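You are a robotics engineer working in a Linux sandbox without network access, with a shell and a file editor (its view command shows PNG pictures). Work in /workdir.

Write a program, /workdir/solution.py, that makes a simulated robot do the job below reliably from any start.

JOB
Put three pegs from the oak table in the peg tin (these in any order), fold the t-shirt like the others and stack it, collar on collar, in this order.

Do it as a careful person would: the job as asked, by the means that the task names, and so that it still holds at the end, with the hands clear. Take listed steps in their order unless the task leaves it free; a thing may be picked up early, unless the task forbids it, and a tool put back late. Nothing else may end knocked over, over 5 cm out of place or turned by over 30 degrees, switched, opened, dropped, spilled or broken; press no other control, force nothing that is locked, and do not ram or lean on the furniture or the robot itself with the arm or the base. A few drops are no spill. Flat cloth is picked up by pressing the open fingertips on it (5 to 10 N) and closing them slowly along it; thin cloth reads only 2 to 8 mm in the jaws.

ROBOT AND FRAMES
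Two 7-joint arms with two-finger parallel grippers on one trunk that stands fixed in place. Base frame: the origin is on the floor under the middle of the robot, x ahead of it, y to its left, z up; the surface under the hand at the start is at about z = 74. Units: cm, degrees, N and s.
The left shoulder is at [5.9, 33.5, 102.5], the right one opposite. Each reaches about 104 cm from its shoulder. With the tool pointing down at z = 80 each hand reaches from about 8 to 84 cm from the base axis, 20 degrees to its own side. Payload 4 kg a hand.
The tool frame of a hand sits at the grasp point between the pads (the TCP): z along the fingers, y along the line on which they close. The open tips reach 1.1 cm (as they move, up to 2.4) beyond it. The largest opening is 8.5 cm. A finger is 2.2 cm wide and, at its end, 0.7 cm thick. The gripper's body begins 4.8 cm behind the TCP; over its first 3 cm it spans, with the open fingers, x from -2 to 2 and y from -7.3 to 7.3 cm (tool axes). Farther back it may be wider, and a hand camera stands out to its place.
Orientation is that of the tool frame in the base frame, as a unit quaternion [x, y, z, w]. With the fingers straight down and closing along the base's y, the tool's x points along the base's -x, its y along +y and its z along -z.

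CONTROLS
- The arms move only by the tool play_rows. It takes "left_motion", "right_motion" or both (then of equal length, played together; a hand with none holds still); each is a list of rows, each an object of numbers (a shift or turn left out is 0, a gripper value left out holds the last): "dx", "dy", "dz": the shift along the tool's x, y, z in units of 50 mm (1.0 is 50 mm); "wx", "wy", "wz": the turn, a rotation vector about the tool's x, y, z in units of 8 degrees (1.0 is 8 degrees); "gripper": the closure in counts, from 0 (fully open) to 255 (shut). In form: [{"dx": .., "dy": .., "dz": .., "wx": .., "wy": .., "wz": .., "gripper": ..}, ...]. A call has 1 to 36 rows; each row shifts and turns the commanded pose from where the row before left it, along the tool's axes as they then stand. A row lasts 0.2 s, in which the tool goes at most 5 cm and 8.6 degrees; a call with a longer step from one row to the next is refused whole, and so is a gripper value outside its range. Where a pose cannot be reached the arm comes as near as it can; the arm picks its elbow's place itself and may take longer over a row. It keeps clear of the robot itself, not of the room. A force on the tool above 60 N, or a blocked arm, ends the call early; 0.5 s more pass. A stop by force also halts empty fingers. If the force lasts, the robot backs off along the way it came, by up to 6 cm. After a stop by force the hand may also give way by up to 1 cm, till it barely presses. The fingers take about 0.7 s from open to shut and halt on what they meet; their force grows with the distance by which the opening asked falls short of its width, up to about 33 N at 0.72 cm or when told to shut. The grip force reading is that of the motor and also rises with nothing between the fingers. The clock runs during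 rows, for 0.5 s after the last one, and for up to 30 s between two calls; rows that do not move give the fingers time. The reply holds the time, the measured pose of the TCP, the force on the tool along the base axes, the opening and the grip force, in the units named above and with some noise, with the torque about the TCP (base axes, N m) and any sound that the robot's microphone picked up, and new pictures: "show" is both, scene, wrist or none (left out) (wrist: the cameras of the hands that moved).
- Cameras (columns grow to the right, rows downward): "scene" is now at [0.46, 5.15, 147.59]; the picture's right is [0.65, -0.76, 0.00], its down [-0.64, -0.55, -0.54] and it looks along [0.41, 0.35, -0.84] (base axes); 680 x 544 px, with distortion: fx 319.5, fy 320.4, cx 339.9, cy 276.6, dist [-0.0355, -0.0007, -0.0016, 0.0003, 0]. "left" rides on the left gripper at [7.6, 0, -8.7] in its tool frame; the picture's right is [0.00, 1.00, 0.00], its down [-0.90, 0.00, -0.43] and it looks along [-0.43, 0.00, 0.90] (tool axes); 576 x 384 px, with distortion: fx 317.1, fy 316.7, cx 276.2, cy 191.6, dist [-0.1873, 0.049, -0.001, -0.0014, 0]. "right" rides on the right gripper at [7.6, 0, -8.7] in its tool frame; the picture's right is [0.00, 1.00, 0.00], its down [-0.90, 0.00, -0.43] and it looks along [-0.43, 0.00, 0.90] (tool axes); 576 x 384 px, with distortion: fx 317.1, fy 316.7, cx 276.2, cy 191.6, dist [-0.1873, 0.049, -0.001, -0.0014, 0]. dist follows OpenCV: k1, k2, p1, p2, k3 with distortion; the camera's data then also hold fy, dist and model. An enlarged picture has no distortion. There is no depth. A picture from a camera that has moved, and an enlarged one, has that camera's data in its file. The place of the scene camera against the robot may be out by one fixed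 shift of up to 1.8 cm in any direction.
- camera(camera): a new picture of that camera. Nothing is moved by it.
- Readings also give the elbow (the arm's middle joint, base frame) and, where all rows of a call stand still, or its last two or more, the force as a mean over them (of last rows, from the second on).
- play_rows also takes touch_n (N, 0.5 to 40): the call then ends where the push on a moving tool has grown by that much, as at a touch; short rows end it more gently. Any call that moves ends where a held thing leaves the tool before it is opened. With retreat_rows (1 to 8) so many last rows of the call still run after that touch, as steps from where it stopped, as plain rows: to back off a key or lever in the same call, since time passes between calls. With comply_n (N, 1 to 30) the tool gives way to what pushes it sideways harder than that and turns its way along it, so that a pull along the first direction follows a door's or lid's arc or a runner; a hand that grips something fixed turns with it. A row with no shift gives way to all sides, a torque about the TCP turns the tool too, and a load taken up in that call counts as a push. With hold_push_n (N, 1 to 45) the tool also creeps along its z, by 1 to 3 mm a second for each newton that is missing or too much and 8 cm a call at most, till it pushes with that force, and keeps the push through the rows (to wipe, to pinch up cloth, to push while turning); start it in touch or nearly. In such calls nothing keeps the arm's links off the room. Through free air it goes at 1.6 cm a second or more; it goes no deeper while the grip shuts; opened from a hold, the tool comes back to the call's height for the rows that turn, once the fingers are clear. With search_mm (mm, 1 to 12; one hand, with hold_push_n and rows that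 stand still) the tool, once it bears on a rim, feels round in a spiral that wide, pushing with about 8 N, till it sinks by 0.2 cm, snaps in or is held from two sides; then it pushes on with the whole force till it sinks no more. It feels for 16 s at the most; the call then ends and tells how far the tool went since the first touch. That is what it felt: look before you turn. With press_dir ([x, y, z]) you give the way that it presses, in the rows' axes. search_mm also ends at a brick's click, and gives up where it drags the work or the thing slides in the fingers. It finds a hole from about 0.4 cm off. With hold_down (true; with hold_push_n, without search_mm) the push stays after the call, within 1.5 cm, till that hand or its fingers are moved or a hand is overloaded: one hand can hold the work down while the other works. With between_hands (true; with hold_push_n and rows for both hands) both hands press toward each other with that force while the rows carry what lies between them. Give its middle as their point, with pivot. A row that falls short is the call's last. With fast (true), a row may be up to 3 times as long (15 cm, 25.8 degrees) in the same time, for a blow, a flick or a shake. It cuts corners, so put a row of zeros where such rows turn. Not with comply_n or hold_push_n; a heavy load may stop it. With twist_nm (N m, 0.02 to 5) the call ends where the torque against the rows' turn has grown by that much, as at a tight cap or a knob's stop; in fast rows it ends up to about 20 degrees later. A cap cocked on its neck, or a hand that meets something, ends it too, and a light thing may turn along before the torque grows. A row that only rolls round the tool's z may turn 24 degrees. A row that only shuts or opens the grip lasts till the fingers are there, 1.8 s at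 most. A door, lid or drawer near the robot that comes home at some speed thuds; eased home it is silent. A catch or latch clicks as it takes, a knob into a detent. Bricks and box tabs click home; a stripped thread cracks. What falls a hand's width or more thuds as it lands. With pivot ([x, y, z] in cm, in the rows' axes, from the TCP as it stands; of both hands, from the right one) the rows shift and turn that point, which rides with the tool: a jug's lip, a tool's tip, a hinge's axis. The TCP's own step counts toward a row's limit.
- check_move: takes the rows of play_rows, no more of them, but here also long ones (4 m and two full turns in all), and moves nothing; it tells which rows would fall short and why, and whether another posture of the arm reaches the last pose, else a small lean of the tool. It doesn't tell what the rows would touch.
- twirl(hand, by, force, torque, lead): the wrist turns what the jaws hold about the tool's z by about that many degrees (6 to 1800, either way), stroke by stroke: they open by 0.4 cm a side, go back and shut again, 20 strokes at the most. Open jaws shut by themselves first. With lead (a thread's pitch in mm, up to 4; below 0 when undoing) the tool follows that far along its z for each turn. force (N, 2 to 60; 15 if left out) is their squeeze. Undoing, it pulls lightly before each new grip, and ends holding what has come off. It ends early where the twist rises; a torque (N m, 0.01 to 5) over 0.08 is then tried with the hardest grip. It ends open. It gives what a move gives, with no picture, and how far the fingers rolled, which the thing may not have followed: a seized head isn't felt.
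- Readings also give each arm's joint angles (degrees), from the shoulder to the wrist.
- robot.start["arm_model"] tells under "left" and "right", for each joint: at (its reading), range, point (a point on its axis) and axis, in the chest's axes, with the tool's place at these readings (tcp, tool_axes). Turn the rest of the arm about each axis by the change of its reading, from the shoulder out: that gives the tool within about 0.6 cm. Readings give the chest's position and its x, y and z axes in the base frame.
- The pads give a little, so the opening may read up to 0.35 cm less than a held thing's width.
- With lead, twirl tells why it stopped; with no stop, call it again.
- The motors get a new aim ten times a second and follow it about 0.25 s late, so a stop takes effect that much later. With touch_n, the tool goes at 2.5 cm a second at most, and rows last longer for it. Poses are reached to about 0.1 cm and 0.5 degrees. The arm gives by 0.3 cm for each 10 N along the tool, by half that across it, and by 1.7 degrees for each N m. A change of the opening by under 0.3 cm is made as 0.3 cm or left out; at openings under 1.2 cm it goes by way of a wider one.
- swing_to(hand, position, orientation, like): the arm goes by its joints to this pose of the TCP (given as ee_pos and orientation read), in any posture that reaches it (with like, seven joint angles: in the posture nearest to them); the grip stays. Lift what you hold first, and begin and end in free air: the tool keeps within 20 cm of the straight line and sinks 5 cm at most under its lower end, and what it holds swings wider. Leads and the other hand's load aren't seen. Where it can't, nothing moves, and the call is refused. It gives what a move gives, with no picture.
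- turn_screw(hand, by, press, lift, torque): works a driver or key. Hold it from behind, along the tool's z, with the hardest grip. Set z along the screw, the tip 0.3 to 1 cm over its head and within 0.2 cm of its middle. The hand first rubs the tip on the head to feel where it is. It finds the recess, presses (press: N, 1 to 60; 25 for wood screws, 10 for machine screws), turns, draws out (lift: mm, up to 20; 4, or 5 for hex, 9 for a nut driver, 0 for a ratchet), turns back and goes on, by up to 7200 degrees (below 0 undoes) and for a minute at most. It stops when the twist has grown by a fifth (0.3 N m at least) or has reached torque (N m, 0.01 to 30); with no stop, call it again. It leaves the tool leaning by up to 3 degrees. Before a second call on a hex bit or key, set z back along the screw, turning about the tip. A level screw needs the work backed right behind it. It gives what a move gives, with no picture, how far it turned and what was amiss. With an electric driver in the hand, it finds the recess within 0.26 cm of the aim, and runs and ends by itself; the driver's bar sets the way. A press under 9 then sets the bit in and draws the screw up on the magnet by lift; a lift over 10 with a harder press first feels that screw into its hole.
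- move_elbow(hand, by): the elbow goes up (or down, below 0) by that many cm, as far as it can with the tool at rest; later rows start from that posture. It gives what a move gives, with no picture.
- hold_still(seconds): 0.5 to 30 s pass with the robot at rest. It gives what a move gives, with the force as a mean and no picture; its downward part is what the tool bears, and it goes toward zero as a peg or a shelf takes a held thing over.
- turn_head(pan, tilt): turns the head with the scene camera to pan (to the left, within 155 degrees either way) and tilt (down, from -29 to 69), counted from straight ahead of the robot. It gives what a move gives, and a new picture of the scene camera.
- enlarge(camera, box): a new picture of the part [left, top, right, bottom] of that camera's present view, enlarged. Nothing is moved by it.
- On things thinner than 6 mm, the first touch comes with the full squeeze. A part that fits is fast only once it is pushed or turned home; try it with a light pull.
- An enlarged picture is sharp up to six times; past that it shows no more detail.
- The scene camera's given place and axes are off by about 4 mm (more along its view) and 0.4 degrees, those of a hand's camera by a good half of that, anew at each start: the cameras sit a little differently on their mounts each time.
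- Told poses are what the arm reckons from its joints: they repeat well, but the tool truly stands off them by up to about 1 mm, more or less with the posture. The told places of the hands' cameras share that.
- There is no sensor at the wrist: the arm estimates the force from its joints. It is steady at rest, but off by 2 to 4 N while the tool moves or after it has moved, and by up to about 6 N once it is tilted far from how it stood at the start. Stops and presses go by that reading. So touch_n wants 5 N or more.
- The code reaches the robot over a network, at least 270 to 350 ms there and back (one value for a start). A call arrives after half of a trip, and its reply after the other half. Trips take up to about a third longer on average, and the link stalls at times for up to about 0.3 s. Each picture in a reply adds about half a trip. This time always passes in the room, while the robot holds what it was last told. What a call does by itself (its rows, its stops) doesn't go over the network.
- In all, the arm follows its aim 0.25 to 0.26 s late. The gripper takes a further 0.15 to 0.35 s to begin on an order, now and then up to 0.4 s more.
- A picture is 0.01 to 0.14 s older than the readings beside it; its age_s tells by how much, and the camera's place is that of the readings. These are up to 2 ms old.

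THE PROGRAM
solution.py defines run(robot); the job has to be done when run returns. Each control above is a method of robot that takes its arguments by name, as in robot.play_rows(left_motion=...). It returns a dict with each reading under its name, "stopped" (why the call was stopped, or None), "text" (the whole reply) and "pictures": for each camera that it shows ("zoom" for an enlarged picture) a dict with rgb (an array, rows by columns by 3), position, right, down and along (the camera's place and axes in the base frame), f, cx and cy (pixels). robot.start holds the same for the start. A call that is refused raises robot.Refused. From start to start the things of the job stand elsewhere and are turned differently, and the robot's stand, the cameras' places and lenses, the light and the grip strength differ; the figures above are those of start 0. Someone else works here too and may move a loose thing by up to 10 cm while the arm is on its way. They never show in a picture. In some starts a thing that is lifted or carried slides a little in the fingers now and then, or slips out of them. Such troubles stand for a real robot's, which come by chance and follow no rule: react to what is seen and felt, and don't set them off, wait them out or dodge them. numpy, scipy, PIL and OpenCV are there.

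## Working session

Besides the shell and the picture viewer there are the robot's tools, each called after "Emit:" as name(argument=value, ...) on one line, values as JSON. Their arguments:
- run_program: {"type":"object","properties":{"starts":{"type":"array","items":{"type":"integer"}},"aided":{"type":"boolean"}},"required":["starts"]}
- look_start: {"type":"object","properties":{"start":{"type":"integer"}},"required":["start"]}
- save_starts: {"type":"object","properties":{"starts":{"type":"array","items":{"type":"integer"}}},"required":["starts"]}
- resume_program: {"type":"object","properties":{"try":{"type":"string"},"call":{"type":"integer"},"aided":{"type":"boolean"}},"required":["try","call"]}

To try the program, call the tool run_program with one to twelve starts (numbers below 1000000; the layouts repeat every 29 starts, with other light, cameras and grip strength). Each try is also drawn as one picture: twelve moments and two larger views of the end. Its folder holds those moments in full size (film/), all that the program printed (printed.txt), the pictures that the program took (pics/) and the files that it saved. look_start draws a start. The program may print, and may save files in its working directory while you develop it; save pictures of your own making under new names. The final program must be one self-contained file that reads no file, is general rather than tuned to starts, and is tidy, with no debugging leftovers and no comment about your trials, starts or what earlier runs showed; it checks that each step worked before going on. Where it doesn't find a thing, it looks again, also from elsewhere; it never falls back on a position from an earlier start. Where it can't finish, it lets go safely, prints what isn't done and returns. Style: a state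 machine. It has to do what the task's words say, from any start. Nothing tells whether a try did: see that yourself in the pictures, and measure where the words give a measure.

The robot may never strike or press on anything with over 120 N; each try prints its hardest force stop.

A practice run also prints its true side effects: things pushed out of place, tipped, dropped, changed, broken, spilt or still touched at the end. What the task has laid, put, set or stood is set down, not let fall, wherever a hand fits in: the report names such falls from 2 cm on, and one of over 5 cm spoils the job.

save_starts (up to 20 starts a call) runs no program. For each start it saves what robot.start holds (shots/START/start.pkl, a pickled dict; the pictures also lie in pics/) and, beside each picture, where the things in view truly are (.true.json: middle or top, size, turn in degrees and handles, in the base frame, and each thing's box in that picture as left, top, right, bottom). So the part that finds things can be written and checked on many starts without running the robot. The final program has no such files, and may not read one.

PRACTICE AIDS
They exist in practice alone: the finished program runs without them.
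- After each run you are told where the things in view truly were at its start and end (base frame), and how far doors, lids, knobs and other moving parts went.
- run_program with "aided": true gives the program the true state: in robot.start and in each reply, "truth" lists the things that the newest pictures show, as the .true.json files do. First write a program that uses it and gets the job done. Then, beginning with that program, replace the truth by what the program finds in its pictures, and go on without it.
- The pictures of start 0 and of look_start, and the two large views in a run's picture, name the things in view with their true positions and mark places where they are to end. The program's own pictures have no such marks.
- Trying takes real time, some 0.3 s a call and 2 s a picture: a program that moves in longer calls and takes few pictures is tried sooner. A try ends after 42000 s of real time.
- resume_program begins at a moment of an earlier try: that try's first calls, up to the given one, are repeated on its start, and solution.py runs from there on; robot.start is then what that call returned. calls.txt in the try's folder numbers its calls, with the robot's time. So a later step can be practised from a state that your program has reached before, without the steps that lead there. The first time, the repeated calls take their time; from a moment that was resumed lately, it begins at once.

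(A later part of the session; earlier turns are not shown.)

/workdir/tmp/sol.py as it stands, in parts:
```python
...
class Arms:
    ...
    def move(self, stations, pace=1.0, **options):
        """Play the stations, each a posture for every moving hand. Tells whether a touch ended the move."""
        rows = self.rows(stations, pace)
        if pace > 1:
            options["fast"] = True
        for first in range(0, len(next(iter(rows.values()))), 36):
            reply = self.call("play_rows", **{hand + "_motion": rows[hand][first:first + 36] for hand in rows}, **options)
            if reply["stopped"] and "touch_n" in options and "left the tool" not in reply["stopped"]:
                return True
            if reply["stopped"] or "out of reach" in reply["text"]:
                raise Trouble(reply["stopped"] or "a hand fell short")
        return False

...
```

```bash
cd /workdir && for s in 17 20; do echo "--- $s"; sed -n '/== calibrate/,/== unfold/p' runs/009_start$s/log.txt | grep -v "camera\|enlarge\|swing\|== move_peg\|recover" | sed 's/ j3=[-0-9]*//g; s/, /,/g; s/ real=[0-9]*//; s/play_rows/p/; s/ t=[0-9.]*//' | awk '/fast/{next}{print}' | cut -c1-125; done
```

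```text
--- 17
== calibrate
   correction [0.8,0.5,-1.4] table [62.8,1.8]
   visible_pegs -> [[[70.0,29.0],30.0],[[51.2,-6.0],140.0],[[65.8,-5.0],35.0]] 
#14 p3 [] l:[70.1,28.8,76.9] ln5 F[-1.6,0.1,0.7] o4.99 
#15 p3 ['touch_n'] l:[69.9,28.9,74.3] ln5 F[-0.5,-0.4,0.2] o4.99 
#16 p1 [] l:[69.9,29.0,74.3] ln5 F[-0.6,-0.2,0.1] o1.6 
#17 p4 [] l:[70.0,28.9,89.9] ln16 F[-2.3,0.8,-1.2] o1.6 
#18 p19 [] l:[35.4,-27.9,83.4] ln5 F[-0.6,0.1,0.6] o1.6 
#23 p3 [] l:[19.9,76.8,90.0] ln16 F[-0.1,-0.7,-0.8] o1.6 
#24 p31 [] l:[35.3,-24.3,83.0] ln5 F[-1.4,1.0,0.1] o1.6 
#25 p1 [] l:[35.1,-24.3,80.0] ln5 F[-2.1,0.8,-1.0] o1.6 
#26 p9 ['touch_n'] l:[35.2,-24.4,74.7] ln5 F[-0.6,0.9,0.7] o1.6 stopped in row 9 (left hand): the force on the tool changed b
#27 p1 [] l:[35.2,-24.4,74.7] ln5 F[-0.7,0.8,0.2] o2.56 
#28 p2 [] l:[35.2,-24.3,82.0] ln5 F[-1.0,2.0,0.6] o2.56 
   visible_pegs -> [[[51.2,-6.0],140.0],[[65.5,-5.2],35.0]] 
#34 p23 [] r:[50.7,-5.6,77.0] ln10 F[-1.5,1.3,-0.2] o4.96 
#35 p3 ['touch_n'] r:[50.7,-5.7,74.4] ln10 F[-2.9,1.6,0.6] o4.96 
#36 p1 [] r:[50.7,-5.7,74.4] ln10 F[-2.7,1.4,0.5] o1.6 
#37 p4 [] r:[50.8,-5.7,90.1] ln16 F[-0.1,1.1,-0.6] o1.6 
#38 p20 [] r:[35.1,-27.8,82.9] ln10 F[-1.0,1.0,0.7] o1.6 
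#43 p3 [] r:[20.3,-76.9,90.1] ln16 F[-3.0,2.1,-0.8] o1.6 
#44 p16 [] r:[35.3,-24.4,82.9] ln10 F[-1.1,1.1,0.0] o1.6 
#45 p1 [] r:[35.1,-24.4,79.9] ln10 F[-0.3,2.1,0.5] o1.6 
#46 p9 ['touch_n'] r:[35.2,-24.3,76.5] ln10 F[-1.3,0.9,1.8] o1.6 stopped in row 7 (right hand): the force on the tool changed
#47 p1 [] r:[35.2,-24.3,76.5] ln10 F[-1.0,0.9,0.9] o2.59 
#48 p2 [] r:[35.2,-24.4,82.0] ln10 F[-0.7,2.3,0.1] o2.56 
   visible_pegs -> [[[65.5,-5.2],35.0]] 
#54 p4 [] l:[65.1,-5.2,77.4] ln10 F[-1.4,0.1,1.7] o4.96 
#55 p3 ['touch_n'] l:[64.7,-4.9,74.3] ln10 F[-1.4,0.9,-2.2] o4.96 
#56 p1 [] l:[64.7,-4.9,74.3] ln10 F[-1.3,0.8,-2.1] o0.0 
!! move_peg: the jaws missed the peg
   visible_pegs -> [[[71.2,-11.0],50.0]] 
#62 p4 [] r:[71.0,-9.6,77.1] ln10 F[-1.8,2.5,0.0] o4.96 
#63 p3 ['touch_n'] r:[71.0,-9.8,74.4] ln10 F[-1.1,3.2,0.7] o4.96 
#64 p1 [] r:[71.0,-9.7,74.4] ln10 F[-1.2,3.4,0.4] o1.56 
#65 p4 [] r:[71.1,-9.7,89.9] ln32 F[-1.9,2.5,0.1] o1.56 
#66 p19 [] r:[35.2,-26.3,83.2] ln10 F[-1.5,2.6,0.0] o1.56 
#68 p1 [] r:[35.0,-26.1,80.1] ln10 F[-0.6,1.1,-0.2] o1.56 
#69 p9 ['touch_n'] r:[35.1,-26.1,77.8] ln10 F[-2.1,2.1,1.9] o1.56 stopped in row 5 (right hand): the force on the tool change
!! move_peg: the peg did not come down in its place
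   visible_pegs -> [] 
== search_pegs
   visible_pegs -> [] 
== search_pegs
   visible_pegs -> [] 
== unfold
--- 20
== calibrate
   correction [0.1,-0.4,-1.9] table [57.5,2.0]
   visible_pegs -> [[[28.5,-1.0],160.0],[[44.2,36.5],140.0],[[50.5,-3.0],80.0]] 
#14 p3 [] l:[27.5,-1.1,77.1] ln10 F[0.1,-0.1,0.5] o4.96 
#15 p3 ['touch_n'] l:[27.5,-1.0,74.5] ln10 F[0.0,-1.2,0.8] o4.96 
#16 p1 [] l:[27.6,-1.0,74.5] ln10 F[0.0,-0.9,0.4] o1.57 
#17 p2 [] l:[27.5,-1.0,84.0] ln8 F[-0.6,-0.7,-0.9] o1.57 
#18 p14 [] l:[34.4,-32.6,83.1] ln10 F[0.0,-0.2,-0.6] o1.57 
#20 p1 [] l:[34.3,-32.6,80.0] ln10 F[-1.7,-1.3,-0.9] o1.57 
#21 p9 ['touch_n'] l:[34.4,-32.6,74.8] ln10 F[-0.5,-1.7,0.4] o1.57 stopped in row 9 (left hand): the force on the tool change
#22 p1 [] l:[34.3,-32.6,74.8] ln10 F[-0.5,-2.0,-0.5] o2.56 
#23 p2 [] l:[34.3,-32.6,82.0] ln10 F[-0.1,-0.9,-1.7] o2.56 
   visible_pegs -> [[[44.2,36.5],140.0],[[50.5,-3.0],80.0]] 
#29 p3 [] l:[43.6,36.4,77.0] ln10 F[-0.1,-0.8,0.9] o4.96 
#30 p3 ['touch_n'] l:[43.8,36.2,74.5] ln10 F[-0.3,-1.6,1.2] o4.96 
#31 p1 [] l:[43.7,36.2,74.6] ln10 F[0.0,-1.0,1.4] o1.6 
#32 p4 [] l:[43.8,36.2,90.1] ln8 F[-0.2,-0.7,-1.1] o1.6 
#33 p20 [] l:[30.9,-31.6,82.9] ln10 F[-0.8,-1.5,-0.5] o1.6 
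#35 p1 [] l:[31.0,-31.6,80.1] ln9 F[-0.8,-0.4,-1.0] o1.6 
#36 p9 ['touch_n'] l:[31.0,-31.6,75.0] ln10 F[-0.5,-0.7,0.9] o1.6 stopped in row 9 (left hand): the force on the tool changed
#37 p1 [] l:[31.0,-31.5,75.0] ln10 F[-1.1,-0.7,-1.6] o2.56 
#38 p2 [] l:[31.0,-31.7,82.0] ln10 F[0.3,-0.4,-1.8] o2.56 
   visible_pegs -> [[[50.5,-3.0],80.0]] 
#44 p3 [] l:[49.9,-3.6,77.1] ln15 F[-1.0,-1.0,-0.7] o4.96 
#45 p3 ['touch_n'] l:[49.9,-3.5,74.5] ln15 F[-1.1,-1.8,0.8] o4.96 
#46 p1 [] l:[49.9,-3.5,74.6] ln15 F[-1.1,-1.9,0.9] o0.0 
!! move_peg: the jaws missed the peg
   visible_pegs -> [[[48.8,-10.0],80.0]] 
#52 p3 [] l:[48.4,-10.6,77.0] ln15 F[-1.2,-0.8,-0.9] o5.04 
#53 p3 ['touch_n'] l:[48.5,-10.5,74.7] ln15 F[-0.5,-1.0,-0.7] o5.04 
#54 p1 [] l:[48.5,-10.5,74.6] ln15 F[-0.5,-1.0,-0.7] o1.6 
#55 p4 [] l:[48.5,-10.5,89.9] ln16 F[0.1,-2.6,-1.2] o1.6 
#56 p10 [] l:[32.7,-32.2,83.1] ln15 F[-1.4,-0.1,-1.7] o1.6 
#61 p3 [] l:[20.9,76.7,90.1] ln16 F[-0.4,-0.7,-1.1] o1.6 
#62 p33 [] l:[63.4,36.8,89.9] ln16 F[0.2,-1.1,-0.3] o0.0 stopped in row 14 (left hand): the held thing left the tool; the com
     ['heard: thud']
!! move_peg: stopped in row 14 (left hand): the held thing left the tool; the commanded pose is now the measured one
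   visible_pegs -> [[[60.8,44.8],170.0]] 
#68 p3 [] l:[60.3,44.4,77.2] ln15 F[-1.1,-1.0,0.1] o4.96 
#69 p3 ['touch_n'] l:[60.3,44.4,74.6] ln15 F[-0.7,-2.9,0.9] o4.96 
#70 p1 [] l:[60.3,44.4,74.6] ln15 F[-0.7,-2.8,0.9] o1.6 
#71 p4 [] l:[60.2,44.6,89.2] ln16 F[-1.5,-1.4,-0.9] o0.0 stopped in row 4 (left hand): the held thing left the tool; the comm
!! move_peg: stopped in row 4 (left hand): the held thing left the tool; the commanded pose is now the measured one
   visible_pegs -> [[[59.8,40.5],155.0]] 
#77 p3 [] l:[58.9,40.6,77.1] ln15 F[-0.7,0.3,-0.8] o4.96 
#78 p3 ['touch_n'] l:[59.1,40.8,74.6] ln15 F[-0.6,-2.2,0.3] o4.96 
#79 p1 [] l:[59.1,40.8,74.6] ln15 F[-0.6,-2.2,0.3] o1.6 
#80 p4 [] l:[59.0,40.7,90.1] ln16 F[1.3,-1.2,-0.9] o1.6 
#81 p21 [] l:[32.7,-32.2,82.8] ln15 F[-0.8,-1.0,-0.9] o1.6 
#86 p3 [] l:[20.3,76.7,90.1] ln16 F[0.8,-2.0,0.1] o1.6 
#87 p33 [] l:[33.0,-32.2,83.1] ln15 F[-0.6,-0.9,-1.4] o1.6 
#88 p1 [] l:[32.5,-32.1,79.9] ln15 F[-0.5,-0.9,-2.3] o1.6 
#89 p9 ['touch_n'] l:[32.7,-32.2,76.8] ln15 F[-1.2,-2.3,-2.2] o1.6 stopped in row 7 (left hand): the force on the tool change
#90 p1 [] l:[32.7,-32.2,76.8] ln15 F[-1.1,-2.3,-2.2] o2.59 
#91 p2 [] l:[32.5,-32.1,82.0] ln15 F[-0.8,-1.8,-1.6] o2.59 
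   TRUE [[49.9,18.1,77.3],[50.7,13.0,74.1],[57.0,20.7,74.1],[52.2,3.9,74.1]] [56.3,12.2,74.1] 0.19 85.3
   visible_pegs -> [] 
== unfold
```

```bash
cd /workdir; ls; wc -l src/*.py dev/*.py dev/*.sh; cat dev/mk.sh
```

```text
__pycache__
dev
pics
runs
shots
solution.py
src
start0
tmp
   303 src/arms.py
   399 src/job.py
   199 src/plan.py
   149 src/scene.py
    84 src/shirt.py
   105 src/view.py
   223 dev/arms_old.py
     9 dev/balls.py
    16 dev/balls2.py
    11 dev/cal.py
    62 dev/cam.py
   163 dev/cloth.py
    20 dev/dry.py
     9 dev/ends.py
   162 dev/exp2.py
   200 dev/fake.py
    10 dev/films.py
    15 dev/grid.py
   145 dev/jit.py
    39 dev/kin.py
    25 dev/lay.py
   132 dev/lib0.py
    10 dev/load.py
    11 dev/mont.py
    15 dev/pinches.py
    18 dev/rec1.py
    24 dev/rec2.py
    28 dev/seq.py
     4 dev/short.py
     5 dev/sub.py
     8 dev/t_col.py
    15 dev/t_peg.py
    12 dev/t_scene.py
    25 dev/t_shirt.py
    16 dev/t_tip.py
    14 dev/tops.py
    51 dev/trace.py
     3 dev/lg.sh
     5 dev/mk.sh
  2744 total
#!/bin/bash
# mk.sh OUT [trace]
cd /workdir; cat src/arms.py src/view.py src/scene.py src/shirt.py src/plan.py src/job.py > $1
[ -n "$2" ] && cat dev/trace.py >> $1
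exit 0
```

```bash
cd /workdir; cat src/arms.py
```

```text
"""Put three pegs in the peg tin, then fold the t-shirt and stack it on the pile."""
from collections import namedtuple
from contextlib import suppress
from functools import partial

import cv2
import numpy as np
from scipy import ndimage, optimize
from scipy.spatial.transform import Rotation

HANDS = ("left", "right")
SIDE = {"left": 1, "right": -1}
SHOULDER = {hand: np.array([6.0, 33.0 * SIDE[hand], 102.5]) for hand in HANDS}
UPPER_ARM, FOREARM, HAND_LENGTH = 42.1, 31.4, 33.35
FINGER = 2.4  # from the TCP to the ends of the shut fingers
TABLE = 74.0
UP = np.array([0.0, 0.0, 1.0])


class Trouble(Exception):
    """A step did not go as it should."""


# ---------------------------------------------------------------- geometry

def dot(first, second):
    return np.einsum("...i,...i->...", first, second)


def length(vector):
    return np.sqrt(dot(vector, vector))


def unit(vector):
    return vector / (length(vector)[..., None] + 1e-9)


def heading(degrees):
    return np.stack([np.cos(np.radians(degrees)), np.sin(np.radians(degrees))], axis=-1)


def bearing(vector):
    return np.degrees(np.arctan2(vector[..., 1], vector[..., 0]))


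def wrap(degrees, period=360.0):
    return (degrees + period / 2) % period - period / 2


def across(vector):
    """The vector turned a quarter turn to the left."""
    return np.stack([-vector[..., 1], vector[..., 0]], axis=-1)


def with_z(xy, z):
    return np.stack(np.broadcast_arrays(xy[..., 0], xy[..., 1], z), axis=-1)


def above(xy, height):
    """The point at a height over the table."""
    return with_z(xy, TABLE + height)


def grid(*ranges):
    """Every combination of the ranges' values, one flat array for each range."""
    return [values.ravel() for values in np.meshgrid(*ranges, indexing="ij")]


def straight(points):
    """The ends of the straight line through a row of points, and the most by which a point misses it."""
    shares = np.linspace(0, 1, len(points))
    slope, start = np.polyfit(shares, points, 1)
    return start, start + slope, length(points - start - shares[:, None] * slope).max()


def over(value, easy, limit):
    """A cost that is zero as far as `easy`, one at `limit` and steep beyond it."""
    share = np.maximum((value - easy) / (limit - easy), 0)
    return np.minimum(share, 1) ** 3 + 30 * np.maximum(share - 1, 0)


# ---------------------------------------------------------------- postures

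# The fingertips' place, the way the fingers point, and the bearing of the camera's side of the hand.
Posture = namedtuple("Posture", "tip pointing yaw cost opening", defaults=(0.0, None))


def aim(direction, lean):
    """Straight down, leant toward a bearing."""
    return with_z(heading(direction) * np.sin(np.radians(lean))[..., None], -np.cos(np.radians(lean)))


def camera_side(pointing, yaw):
    level = with_z(heading(yaw), 0.0)
    return unit(level - pointing * dot(level, pointing)[..., None])


def tool_axes(posture):
    side = camera_side(posture.pointing, posture.yaw)
    return Rotation.from_matrix(np.column_stack([side, np.cross(posture.pointing, side), posture.pointing]))


def outward(hand, tip):
    return bearing(tip[..., :2] - SHOULDER[hand][:2])


def arm_joints(hand, tip, pointing):
    """The elbow, held upright, and the wrist."""
    wrist = tip - HAND_LENGTH * pointing
    span, along = length(wrist - SHOULDER[hand])[..., None], unit(wrist - SHOULDER[hand])
    out = np.minimum((span ** 2 + UPPER_ARM ** 2 - FOREARM ** 2) / (2 * span), UPPER_ARM)
    return SHOULDER[hand] + along * out + unit(UP - along * along[..., 2:]) * np.sqrt(UPPER_ARM ** 2 - out ** 2), wrist


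def effort(hand, tip, pointing, yaw, other=None):
    """How near a posture comes to the arm's limits, to the table and to the other hand's fingertips."""
    elbow, wrist = arm_joints(hand, tip, pointing)
    reach, forearm = wrist - SHOULDER[hand], unit(wrist - elbow)
    span, swing = length(reach), bearing(reach)
    camera = tip + 7.6 * camera_side(pointing, yaw) - 11.1 * pointing
    out = unit(reach[..., :2])
    slopes = [np.degrees(np.arctan2(dot(link[..., :2], out), -link[..., 2])) for link in (forearm, pointing)]
    lean = np.degrees(np.arccos(-pointing[..., 2]))
    cost = (over(span, 60, 71.5) + over(span, 38, 31) + over(-SIDE[hand] * swing, 55, 82)
            + over(dot(forearm, pointing), 0.1, -0.3) + over(slopes[0] - slopes[1], 30, -25)
            + over(abs(yaw - swing), 100, 160) + over(lean - 4 * (tip[..., 2] - TABLE), 22, 53)
            + over(camera[..., 2] - TABLE, 10, 7))
    if other is not None:
        apart = (other - tip)[..., :2]
        room = np.maximum(length(apart) / 2, length(apart) - 11)
        for point, radius, margin in ((camera, 3, 3), (tip - 12 * pointing, 4.5, 2), (wrist, 5, 7)):
            cost = cost + over(room - radius - dot((point - tip)[..., :2], unit(apart)), margin, 0.3)
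    return cost


def cheapest(tip, pointings, yaws, costs):
    """The best of the postures that lie along the last axis of the costs."""
    pick = costs.argmin(axis=-1)[..., None]
    pointing = np.take_along_axis(np.broadcast_to(pointings, costs.shape + (3,)), pick[..., None], -2)[..., 0, :]
    return Posture(tip, pointing, np.take_along_axis(np.broadcast_to(yaws, costs.shape), pick, -1)[..., 0], costs.min(axis=-1))


def hold_posture(hand, tip, yaw, other=None, wish=None):
    """The easiest posture with a given yaw; `wish` is a way that the fingers should point if they can."""
    swerves, leans = grid(np.arange(-150.0, 181, 30), np.array([0.0, 8, 16, 24, 32, 39, 46, 52, 59, 67, 75, 82, 88]))
    useful = np.where(leans == 0, swerves == 0, (leans < 35) | (abs(swerves) < 70))
    yaw, out = np.asarray(yaw)[..., None], outward(hand, tip)[..., None]
    pointings = aim(out + swerves[useful], leans[useful])
    costs = effort(hand, tip[..., None, :], pointings, yaw, None if other is None else other[..., None, :])
    costs += 0.3 * length(pointings - aim(out, 18)) ** 2 if wish is None else length(pointings - wish[..., None, :]) ** 2
    return cheapest(tip, pointings, yaw, costs)


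def pinch_posture(hand, tip, ridge, skew, other=None):
    """The easiest posture with level fingertips that pinch up a ridge along a bearing, give or take `skew`.

    Hands that work close together turn their cameras toward each other and lean their wrists apart.
    """
    skews, flips, leans = grid(np.linspace(-1, 1, 5), np.array([0.0, 180.0]), np.array([-15.0, -7, 0, 9, 17, 24, 30, 36, 42, 48]))
    out = outward(hand, tip)[..., None]
    yaws = out + wrap(np.asarray(ridge)[..., None] + flips + skews * skew - out)
    pointings = aim(yaws, leans)
    costs = effort(hand, tip[..., None, :], pointings, yaws, None if other is None else other[..., None, :])
    costs += 0.5 * skews ** 2 + 0.1 * (leans / 30) ** 2 + 0.1 * ((yaws - out) / 90) ** 2
    if other is not None:
        apart = (other - tip)[..., None, :2]
        costs += 9 * ((length(apart) < 20) & (dot(heading(yaws), apart) < 0))
    return cheapest(tip, pointings, yaws, costs)


def crowding(postures):
    """How near the arms come to each other."""
    if len(postures) < 2:
        return 0.0
    points = []
    for hand, posture in postures.items():
        elbow, wrist = arm_joints(hand, posture.tip, posture.pointing)
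        links = ((SHOULDER[hand], elbow), (elbow, wrist), (wrist, posture.tip - 9 * posture.pointing))
        points.append(np.stack([a + (b - a) * share for a, b in links for share in (0, 0.25, 0.5, 0.75)], axis=-2))
    return over(length(points[0][..., None, :] - points[1][..., None, :, :]).min(axis=(-1, -2)), 22, 12.5)


def total(postures):
    return sum(posture.cost for posture in postures.values()) + crowding(postures)


# ---------------------------------------------------------------- arms

class Arms:
    """Moves the hands through postures and keeps the newest readings."""

    def __init__(self, robot):
        self.robot = robot
        self.now = dict(robot.start)

    def call(self, control, **arguments):
        try:
            reply = getattr(self.robot, control)(**arguments)
        except self.robot.Refused as refusal:
            raise Trouble(f"{control} was refused: {refusal}") from refusal
        self.now.update(reply)
        return reply

    def axes(self, hand):
        return Rotation.from_quat(self.now[hand + "_orientation"])

    def tip(self, hand):
        return self.now[hand + "_ee_pos"] + self.axes(hand).apply(FINGER * UP)

    def posture(self, hand):
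        _, closing, pointing = self.axes(hand).as_matrix().T
        out = outward(hand, self.tip(hand))
        return Posture(self.tip(hand), pointing, out + wrap(bearing(closing) + 90 - out))

    def opening(self, hand):
        return self.now[hand + "_opening"]

    def rows(self, stations, pace):
        """Rows that take the hands from station to station in step with each other."""
        poses = {hand: (self.tip(hand), self.axes(hand)) for hand in stations[0]}
        rows = {hand: [] for hand in poses}
        for station in stations:
            legs, count = {}, 1
            for hand, (tip, axes) in poses.items():
                shift, turn = station[hand].tip - tip, (axes.inv() * tool_axes(station[hand])).as_rotvec()
                far = length(shift) + FINGER * length(turn[:2])
                count = max(count, int(np.ceil(max(far / 4.9 / pace, np.degrees(length(turn)) / 8.4 / max(pace, 1)))))
                legs[hand] = shift, turn
            for hand, (shift, turn) in legs.items():
                step = Rotation.from_rotvec(turn / count)
                for _ in range(count):
                    tip, axes = poses[hand]
                    poses[hand] = tip + shift / count, axes * step
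                    along = axes.inv().apply(shift / count) + FINGER * (UP - step.apply(UP))
                    row = dict(zip(("dx", "dy", "dz", "wx", "wy", "wz"), [*along / 5, *np.degrees(turn) / count / 8]))
                    if station[hand].opening is not None:
                        row["gripper"] = closure(station[hand].opening)
                    rows[hand].append({name: float(value) for name, value in row.items()})
        return rows

    def move(self, stations, pace=1.0, **options):
        """Play the stations, each a posture for every moving hand. Tells whether a touch ended the move."""
        rows = self.rows(stations, pace)
        if pace > 1:
            options["fast"] = True
        for first in range(0, len(next(iter(rows.values()))), 36):
            reply = self.call("play_rows", **{hand + "_motion": rows[hand][first:first + 36] for hand in rows}, **options)
            if reply["stopped"] and "touch_n" in options and "left the tool" not in reply["stopped"]:
                return True
            if reply["stopped"] or "out of reach" in reply["text"]:
                raise Trouble(reply["stopped"] or "a hand fell short")
        return False

    def grip(self, hands, opening):
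        self.call("play_rows", **{hand + "_motion": [{"gripper": closure(opening)}] for hand in hands})

    def arcs(self, goals, opening=None):
        """Stations that take the hands round their shoulders to the goals' places and yaws."""
        stations = [{} for _ in range(4)]
        for hand, goal in goals.items():
            start, end = (np.array([outward(hand, p.tip), length((p.tip - SHOULDER[hand])[:2]), p.tip[2], p.yaw])
                          for p in (self.posture(hand), goal))
            for index, station in enumerate(stations, 1):
                angle, radius, z, yaw = start + (end - start) * index / len(stations)
                tip = with_z(SHOULDER[hand][:2] + radius * heading(angle), z)
                others = [other.tip for name, other in goals.items() if name != hand and index == len(stations)]
                station[hand] = hold_posture(hand, tip, yaw, *others)._replace(opening=opening)
        return stations

    @staticmethod
    def parking(hand):
        tip = above(SHOULDER[hand][:2] + 46 * heading(72.0 * SIDE[hand]), 30)
        return hold_posture(hand, tip, outward(hand, tip))

    def parked(self, hand):
        return length(self.tip(hand) - self.parking(hand).tip) < 2

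    def reset(self, hand):
        """Swing to the parking place with the elbow upright."""
        goal = self.parking(hand)
        self.call("swing_to", hand=hand, position=(goal.tip - FINGER * goal.pointing).tolist(),
                  orientation=tool_axes(goal).as_quat().tolist(), like=[-72, 21, 0, 77, 0, 82, 0])

    def park(self):
        """Raise the hands and take them out to the sides, clear of the head's view."""
        away = {hand: self.posture(hand) for hand in HANDS if not self.parked(hand)}
        if away:
            tips = {hand: with_z(now.tip, max(now.tip[2], TABLE + 15)) for hand, now in away.items()}
            with suppress(Trouble):
                self.move([{hand: hold_posture(hand, tips[hand], now.yaw, partner(tips, hand)) for hand, now in away.items()}], 1.5)
                self.move(self.arcs({hand: self.parking(hand) for hand in away}), 1.5)
        for hand in sorted(HANDS, key=lambda name: -SIDE[name] * self.tip(name)[1]):
            if not self.parked(hand) or max(abs(self.now[hand + "_joint angles"][joint]) for joint in (2, 4)) > 30:
                self.reset(hand)


def closure(opening):
    return float(255 * (1 - opening / 8.5))


def partner(places, hand):
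    """The other hand's place, if it has one."""
    return next((place for name, place in places.items() if name != hand), None)
```

```bash
cd /workdir; cat src/job.py
```

```text
# ---------------------------------------------------------------- the job

PINCH_OPENING, RELEASE_OPENING = 4.0, 3.0
MOST_STEPS, MOST_PINCHES = 70, 30
CONE = np.array([[0, 2], [18, 7], [36, 11], [51, 7]])


class Job(Arms):
    """A state machine: each state is a method that does one step, or checks the last, and returns the next state."""

    def __init__(self, robot):
        super().__init__(robot)
        self.head = self.scene = self.table = self.tin = self.pile = None
        self.correction = np.zeros(3)
        self.pegs_in, self.peg_searches, self.not_pegs = 0, 0, []
        self.holding, self.last_lay = (), None
        self.pinches = self.misses = self.pairs = self.hem_lays = 0
        self.stacked = False

    def run(self):
        state, troubles = self.survey, 0
        for _ in range(MOST_STEPS):
            if state is None or troubles > 6 or self.pinches >= MOST_PINCHES and state != self.check_stack:
                break
            try:
                state, troubles = state(), 0
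            except Trouble as trouble:
                print(f"{state.__name__}: {trouble}")
                state, troubles = self.recover(state), troubles + 1
        with suppress(Trouble):
            self.park()
        if self.pegs_in < 3:
            print(f"Not done: only {self.pegs_in} of the three pegs are in the tin.")
        if not self.stacked:
            print("Not done: the t-shirt is not folded neatly on the pile.")

    # ---- looking

    def zoom(self, points, margin):
        pixels = View(self.head, self.correction).pixels(points)
        size = self.head["rgb"].shape[1::-1]
        box = np.clip([pixels.min(axis=0) - margin, pixels.max(axis=0) + margin], 0, size)
        return View(self.call("enlarge", camera="scene", box=box.round().astype(int).ravel().tolist())["pictures"]["zoom"], self.correction)

    def turn_head(self, place):
        tilt = np.degrees(np.arctan2(73, length(place) - 10))
        self.head = self.call("turn_head", pan=float(bearing(place)), tilt=float(tilt))["pictures"]["scene"]

    def look(self):
        """Take the hands out of the way and see how everything lies now."""
        self.park()
        self.scene = Scene(self.zoom(above(rectangle(self.table, 0.0, TABLE_SIZE), 0), 12), self.table)
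        self.tin = self.scene.tin() or self.tin
        self.pile = self.scene.pile(self.pile) or self.pile
        if self.tin is None or self.pile is None:
            raise Trouble("the tin or the pile is not in sight")

    def room(self):
        clear = -depth(filled(rectangle(*self.pile, PILE_SIZE + 2)) | filled(rectangle(*self.tin, TIN_SIZE)))
        return Room(np.minimum(depth(self.scene.top) + 1, clear - 1), clear)

    def shirt(self, height):
        self.look()
        loose = pieces(self.scene.white & (depth(self.scene.covered(self.pile, PILE_SIZE + 2, PILE_HEIGHT)) < -1), 100)
        if not loose:
            raise Trouble("the shirt is not in sight")
        return Shirt(self.scene, loose[0], height)

    def survey(self):
        """Find the table, and turn the head to it."""
        for hand in HANDS:
            self.reset(hand)
        for pan in (0.0, 25.0, -25.0):
            self.turn_head(60 * heading(pan))
            self.turn_head(find_table(View(self.head)))
            self.table = find_table(View(self.head))
            scene = Scene(View(self.head), self.table)
            if scene.tin() and scene.pile():
                break
        self.look()
        return self.calibrate

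    def calibrate(self):
        """Find where the head's camera truly is from where it sees the fingertips."""
        eye, room = self.scene.view.position, depth(self.scene.bare())
        goals = {}
        for hand in HANDS:
            places = PLAN[::8, ::8][room[::8, ::8] > 6.5]
            tips = eye + (above(places, 0) - eye) * (1 - 15 / (eye[2] - TABLE))
            ways = bearing(places) - 80 * SIDE[hand]
            costs = effort(hand, tips, aim(ways, 30), ways) + length(places - self.table - [0, 30 * SIDE[hand]]) / 20
            best = np.argmin(costs + sum(over(length(tips - goal.tip), 35, 22) for goal in goals.values()))
            goals[hand] = Posture(tips[best], aim(ways[best], 30), ways[best])
        self.move(self.arcs(goals, 0.0) + [goals], 1.5)
        rays = [fingertip_ray(self.zoom(self.tip(hand)[None], 56), self.tip(hand), self.axes(hand)) for hand in HANDS]
        sideways = np.concatenate([np.eye(3) - np.outer(ray, ray) for ray in rays] + [0.05 * np.eye(3)])
        misses = np.concatenate([sideways[3 * index:][:3] @ (self.tip(hand) - eye) for index, hand in enumerate(HANDS)] + [np.zeros(3)])
        shift = np.linalg.lstsq(sideways, misses, rcond=None)[0]
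        if length(shift) > 4 or length(sideways @ shift - misses) > 0.6:
            raise Trouble("the fingertips were not seen where they could be")
        self.correction = self.correction + shift
        self.table = find_table(View(self.head, self.correction))
        return self.move_peg

    # ---- pegs

    def visible_pegs(self):
        found = find_pegs(self.scene.view, self.scene.bare(), 0.11)
        return [peg for peg in found if sum(length(peg.centre - place) < 3 for place in self.not_pegs) < 2]

    def slot(self):
        return Place(self.tin.centre + (-1.7, 1.7, 0)[self.pegs_in] * heading(self.tin.angle + 90), self.tin.angle)

    def peg_goal(self, peg):
        """The tin or, where no one hand reaches both, a place on the way at which the other hand takes the peg over."""
        if carry_cost(peg_carries(peg, self.slot(), 28)) < OUT_OF_REACH:
            return self.slot(), True
        places = PLAN[::20, ::20][depth(self.scene.bare())[::20, ::20] > 7]
        index, angles = grid(np.arange(len(places)), np.arange(0.0, 180, 30))
        stops = Place(places[index], angles)
        best = np.argmin(carry_cost(peg_carries(peg, stops, 50)) + carry_cost(peg_carries(stops, self.slot(), 28)))
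        return Place(stops.centre[best], angles[best]), False

    def wrist_view(self, hand):
        return View(self.call("camera", camera=hand)["pictures"][hand])

    def move_peg(self):
        self.look()
        pegs = self.visible_pegs()
        if self.pegs_in == 3 or not pegs and self.peg_searches >= 2:
            return self.unfold
        if not pegs:
            return self.search_pegs
        goal, home = self.peg_goal(pegs[0])
        hand, pick, put = best_carry(peg_carries(pegs[0], goal, 28 if home else 50))
        self.move(self.arcs({hand: pick._replace(tip=pick.tip + 15 * UP)}, 5.0), 1.5)
        near = find_pegs(self.wrist_view(hand), self.scene.bare() & (length(PLAN - pegs[0].centre) < 12), 0.18)
        near = [peg for peg in near if length(peg.centre - pegs[0].centre) < 3]
        if not near:
            self.not_pegs.append(pegs[0].centre)
            raise Trouble("the hand's camera shows no peg there")
        _, pick, put = best_carry({hand: peg_carries(near[0], goal, 28 if home else 50)[hand]})
        self.take_peg(hand, pick)
        self.carry_peg(hand, pick, put)
        if home:
            tin = Scene(self.wrist_view(hand), self.table).tin()
            if tin is None or length(tin.centre - self.tin.centre) > 1.5:
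                self.look()
                _, _, put = best_carry({hand: peg_carries(near[0], self.slot(), 28)[hand]})
                self.carry_peg(hand, self.posture(hand), put)
        self.put_peg(hand, put)
        self.pegs_in += home
        return self.move_peg

    def take_peg(self, hand, pick):
        down = pick._replace(tip=pick.tip + 1.1 * length(pick.pointing[:2]) * UP)
        self.move([{hand: down._replace(tip=down.tip + rise * UP)} for rise in (7, 2.5)])
        if self.move([{hand: down}], 0.2, touch_n=12) and self.tip(hand)[2] > down.tip[2] + 0.6:
            raise Trouble("a finger came down on something")
        self.grip([hand], 0)
        if not 0.7 < self.opening(hand) < 2.3:
            raise Trouble("the jaws missed the peg")

    def carry_peg(self, hand, start, put):
        way = np.linspace(start.tip[:2], put.tip[:2], 30)
        clear = 16 if sample(depth(self.scene.white), way).max() > -6 else 10
        self.move([{hand: hold_posture(hand, above(start.tip, clear), start.yaw)}])
        self.move(self.arcs({hand: put._replace(tip=above(put.tip, clear))}) + [{hand: put._replace(tip=above(put.tip, 9))}])

    def put_peg(self, hand, put):
        self.move([{hand: put._replace(tip=above(put.tip, 6))}])
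        self.move([{hand: put._replace(tip=above(put.tip, -0.2))}], 0.15, touch_n=7)
        if self.opening(hand) < 0.7 or self.tip(hand)[2] > TABLE + 3.6:
            raise Trouble("the peg did not come down in its place")
        self.grip([hand], 2.6)
        self.move([{hand: put._replace(tip=above(put.tip, 8))}])

    def search_pegs(self):
        """Look over the table with the hands' cameras, which see what the heap and the pile hide from the head."""
        self.peg_searches += 1
        return self.move_peg

    # ---- cloth

    def pinch(self, grip, thickness):
        """Press the open fingertips on the cloth and close them along it."""
        self.pinches += 1

        def raised(height):
            return {hand: p._replace(tip=p.tip + p.pointing * (height + 1.1 * length(p.pointing[:2])) / p.pointing[2])
                    for hand, p in grip.postures.items()}

        self.move(self.arcs({hand: p._replace(tip=p.tip + 15 * UP) for hand, p in grip.postures.items()}, PINCH_OPENING), 1.5)
        self.move([raised(6), raised(thickness)])
        closing = [{"gripper": closure(opening), "dx": way * 0.002} for opening, way in ((PINCH_OPENING / 2, 1), (0, -1), (0, 1), (0, -1))]
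        self.call("play_rows", hold_push_n=7, **{hand + "_motion": [{}] * 3 + closing for hand in grip.postures})
        if min(map(self.opening, grip.postures)) < 0.08:
            self.let_go(tuple(grip.postures))
            self.misses += 1
            raise Trouble("a pinch came up empty")
        self.holding, self.misses, self.last_lay = tuple(grip.postures), 0, None

    def let_go(self, hands, stations=()):
        """Follow the stations, open the fingers at the last and back them out."""
        last = stations[-1] if stations else {hand: self.posture(hand) for hand in hands}
        out = [{hand: p._replace(tip=p.tip - back * p.pointing + rise * UP, opening=RELEASE_OPENING) for hand, p in last.items()}
               for back, rise in ((0, 0.1), (0, 0.2), (0, 0.3), (0, 0.4), (3.5, 0.4), (4, 4.5))]
        self.move([*stations, *out])
        self.holding = ()

    def lay(self, plan, taut=None):
        """Take the pinched cloth along a planned way. At its top the hands part, till the cloth is taut or `taut` long."""
        grip, stops = plan.grip, plan.stops
        if taut:
            self.move([station(grip._replace(span=grip.span - 1), *stop) for stop in stops[:3]], 1.5)
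            felt = self.move([station(grip._replace(span=taut), *stops[2])], 0.3, touch_n=5)
            grip, stops = grip._replace(span=length(self.tip("left") - self.tip("right")) - 1.5 * felt), stops[3:]
        stations = [station(grip, *stop) for stop in stops[:-2]] + [station(grip, *stop, trailing(plan.back)) for stop in stops[-2:]]
        for hand, posture in stations[-1].items():
            lowest = abs(tool_axes(posture).as_matrix()[2, :2]) @ [1.1, RELEASE_OPENING / 2 + 0.7]
            stations[-1][hand] = posture._replace(tip=posture.tip + max(lowest - 0.6, 0) * UP)
        self.let_go(self.holding, stations)
        self.last_lay = plan._replace(grip=grip)

    def unfold(self):
        """Choose the next move toward a shirt that lies flat with its front up."""
        shirt = self.shirt(0.4)
        if self.pegs_in < 3 and self.visible_pegs():
            return self.move_peg
        hem, room, last = shirt.hem(), self.room(), self.last_lay
        if hem is not None:
            collar = shirt.collar(hem) if shirt.face_up() else None
            plan = collar and self.plan_first_side(shirt, hem, collar, room)
            if plan and (self.hem_lays or plan.cost < 5):
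                self.pinch(plan.grip, 1.2)
                self.lay(plan._replace(grip=plan.grip._replace(span=plan.grip.span + 1)))
                return self.fold_second_side
            if self.hem_lays < 4 and self.lay_by_hem(shirt, hem, room):
                return self.unfold
        elif self.hem_lays % 2 and last is not None and self.lay_by_shoulders(shirt, last, room):
            return self.unfold
        self.hem_lays = 0
        if last is None or self.pairs >= 4 or self.misses > 2 or not self.lay_by_pair(shirt, last, room):
            self.lay_by_end(shirt, room)
        return self.unfold

    def hold_at(self, shirt, end):
        """Where to pinch the cloth by a place on its edge: farther in after each miss."""
        return shirt.inside(end, 1.3 + 0.8 * self.misses)

    def plan_cone(self, options, room):
        if not options:
            raise Trouble("the shirt is out of reach")
        return min((spread(grip, room, CONE, (1, -1), after_heap) for grip in options), key=lambda plan: plan.cost)

    def lay_by_end(self, shirt, room):
        """Hang the shirt from one end: what hangs lowest is then a corner."""
        end = shirt.peak()
        plan = self.plan_cone(grips(self.hold_at(shirt, end), shirt.centre, 60, [(hand,) for hand in HANDS]), room)
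        self.pinch(plan.grip, 1.6)
        self.lay(plan)
        self.pairs = 0

    def lay_by_pair(self, shirt, last, room):
        """Hang the shirt between two ends, of which one at least hung lowest before. Tells whether it could."""
        back, aside = heading(last.back), heading(last.stops[-1][1])
        if self.pairs == 0:
            first = shirt.extreme(-back)
            second = shirt.ring[length(shirt.ring - first).argmax()]
        elif self.pairs == 1:
            first, second = shirt.extreme(aside - 0.6 * back), shirt.extreme(back)
        else:
            first, second = shirt.extreme(back + 0.6 * aside), shirt.extreme(back - 0.6 * aside)
        options = grips(self.hold_at(shirt, first), self.hold_at(shirt, second), 45) if length(first - second) > 24 else []
        if not options:
            return False
        footprint = np.array([[0, 27], [14, 24], [28, 20], [38, 15 if self.pairs else 10]])
        ahead = after_corners if self.pairs else after_pair
        plan = min((spread(grip._replace(span=grip.span + 4), room, footprint, (1, -1), ahead) for grip in options), key=lambda p: p.cost)
        self.pinch(plan.grip, 1.8)
        self.lay(plan._replace(grip=plan.grip._replace(span=plan.grip.span - 5)), plan.grip.span + 6)
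        self.pairs += 1
        return True

    def lay_by_hem(self, shirt, hem, room):
        """Hang the shirt by the hem's corners and lay it out front up. Tells whether it could."""
        first, second = (self.hold_at(shirt, corner) for corner in placed(both_sides([[0, hem.half_width]]), hem.middle, hem.angle))
        footprint = np.array([[0, 17], [14, 17], [28, 18], [37, 22], [43, 15], [47, 5]])
        sides = (-1,) if shirt.face_up() else (1,)
        plans = [spread(grip, room, footprint, sides, partial(after_hem, self.pile)) for grip in grips(first, second, 30)]
        if not plans:
            return False
        plan = min(plans, key=lambda plan: plan.cost)
        self.pinch(plan.grip, 1.2)
        self.lay(plan, max(plan.grip.span, 2 * HALF_WIDTH - 2.4))
        self.hem_lays += 1
        return True

    def lay_by_shoulders(self, shirt, last, room):
        """Hang a shirt that was laid by its hem from the other end, so that the hem falls straight. Tells whether it could."""
        first, second = (self.hold_at(shirt, end) for end in placed(both_sides([[44, 14]]), last.stops[-1][0], last.back))
        footprint = np.array([[0, 17], [10, 22], [20, 18], [45, 17]])
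        plans = [spread(grip, room, footprint, (1,), partial(after_shoulders, self.pile)) for grip in grips(first, second, 30)]
        if not plans:
            return False
        plan = min(plans, key=lambda plan: plan.cost)
        self.pinch(plan.grip, 1.5)
        self.lay(plan, plan.grip.span + 4)
        self.hem_lays += 1
        return True

    def plan_side(self, shirt, shoulder, hem, room, height, least_draw, ahead):
        """Plans for tucking under all that lies beyond the line from a shoulder to the hem."""
        along = unit(shoulder - hem)
        hem, shoulder = shirt.crossing((shoulder + hem) / 2, along) + np.outer([1.4, -1.5], along)
        inward = bearing(along) + 90 * np.sign(dot(across(along), self.core - hem))
        return [tuck(grip, room, inward, height, least_draw, partial(ahead, self.pile)) for grip in grips(shoulder, hem, 18)]

    def plan_first_side(self, shirt, hem, collar, room):
        plans, self.core = [], (hem.middle + collar.centre) / 2
        for way in (1, -1):
            shoulder = collar.centre - 5 * heading(collar.angle) + way * (FOLD_WIDTH / 2 - FOLD_TAPER) * heading(collar.angle + 90)
            plans += self.plan_side(shirt, shoulder, hem.middle + way * FOLD_WIDTH / 2 * heading(hem.angle + 90), room, 18, 2, after_first_side)
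        return min(plans, key=lambda plan: plan.cost, default=None)

    def folded_edges(self, shirt):
        """Where the cloth's two long edges lie, station by station from the hem to the shoulder."""
        middle, angle, _ = self.last_lay.stops[-1]
        line = placed(np.linspace([-18, 0], [17, 0], 15), middle + 9 * heading(self.last_lay.back), angle)
        if sample(shirt.field, line).min() < 1:
            raise Trouble("the shirt does not lie where it was laid")
        return np.array([shirt.crossing(point, heading(self.last_lay.back)) for point in line]).transpose(1, 0, 2)

    def fold_second_side(self):
        shirt = self.shirt(1.0)
        folded, other = self.folded_edges(shirt)
        hem, shoulder, crooked = straight(folded)
        width = np.median(length(other - folded)[:6])
        if crooked > 2.5 or abs(width - FOLD_WIDTH / 2 - HALF_WIDTH) > 3.5:
            raise Trouble(f"the first side fold is {crooked:.1f} cm out of line and leaves {width:.1f} cm")
        inward, self.core = heading(self.last_lay.back), (hem + shoulder) / 2
        plans = self.plan_side(shirt, shoulder + (FOLD_WIDTH - 0.4 - FOLD_TAPER) * inward, hem + (FOLD_WIDTH - 0.4) * inward,
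                               self.room(), 16, 0.5, after_second_side)
        if not plans:
            raise Trouble("the second side is out of reach")
        plan = min(plans, key=lambda plan: plan.cost)
        self.pinch(plan.grip, 1.2)
        self.lay(plan._replace(grip=plan.grip._replace(span=plan.grip.span + 1)))
        return self.fold_onto_pile

    def fold_onto_pile(self):
        shirt = self.shirt(1.2)
        edges = self.folded_edges(shirt)
        hem, shoulder, crooked = straight(edges.mean(axis=0))
        widths, along = length(edges[0] - edges[1]), unit(shoulder - hem)
        if crooked > 2 or abs(np.median(widths) - FOLD_WIDTH) > 3 or widths.max() > FOLD_WIDTH + 5:
            raise Trouble(f"the strip is {widths.min():.1f} to {widths.max():.1f} cm wide")
        grip = stack_grip(hem + (dot(shirt.extreme(along) - hem, along) - FOLD_LENGTH) * along, bearing(along), self.pile)
        if total(grip.postures) > OUT_OF_REACH:
            raise Trouble("the strip is out of reach")
        plan = stack(grip, self.pile)
        self.pinch(grip, 1.8)
        self.lay(plan._replace(grip=grip._replace(span=grip.span + 0.5)))
        return self.check_stack

    def check_stack(self):
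        self.park()
        self.zoom(above(rectangle(*self.pile, PILE_SIZE + 14), PILE_HEIGHT), 0)
        self.stacked = True

    def recover(self, state):
        """Put down what the hands still hold, and choose the state to go on from."""
        if not self.holding:
            return state if self.misses or state not in (self.fold_second_side, self.fold_onto_pile) else self.unfold
        self.pairs = self.hem_lays = 0
        with suppress(Trouble):
            self.lay_by_one_hand()
        if self.holding:
            self.grip(self.holding, RELEASE_OPENING)
            self.holding = ()
        return self.unfold

    def lay_by_one_hand(self):
        """Lay the hanging shirt out with the hand that holds it best, once the other one is out of the way."""
        hand = max(self.holding, key=lambda name: (self.opening(name) > 0.08, name == "left"))
        if self.opening(hand) < 0.08 or self.tip(hand)[2] < TABLE + 8:
            return
        for other in set(self.holding) - {hand}:
            self.grip([other], RELEASE_OPENING)
            self.move(self.arcs({other: self.parking(other)}), 1.5)
        now, self.holding = self.posture(hand), (hand,)
        plan = self.plan_cone([Grip({hand: now}, now.tip[:2], now.yaw, 0.0)], self.room())
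        self.lay(plan._replace(stops=plan.stops[1:]))


def run(robot):
    Job(robot).run()
```

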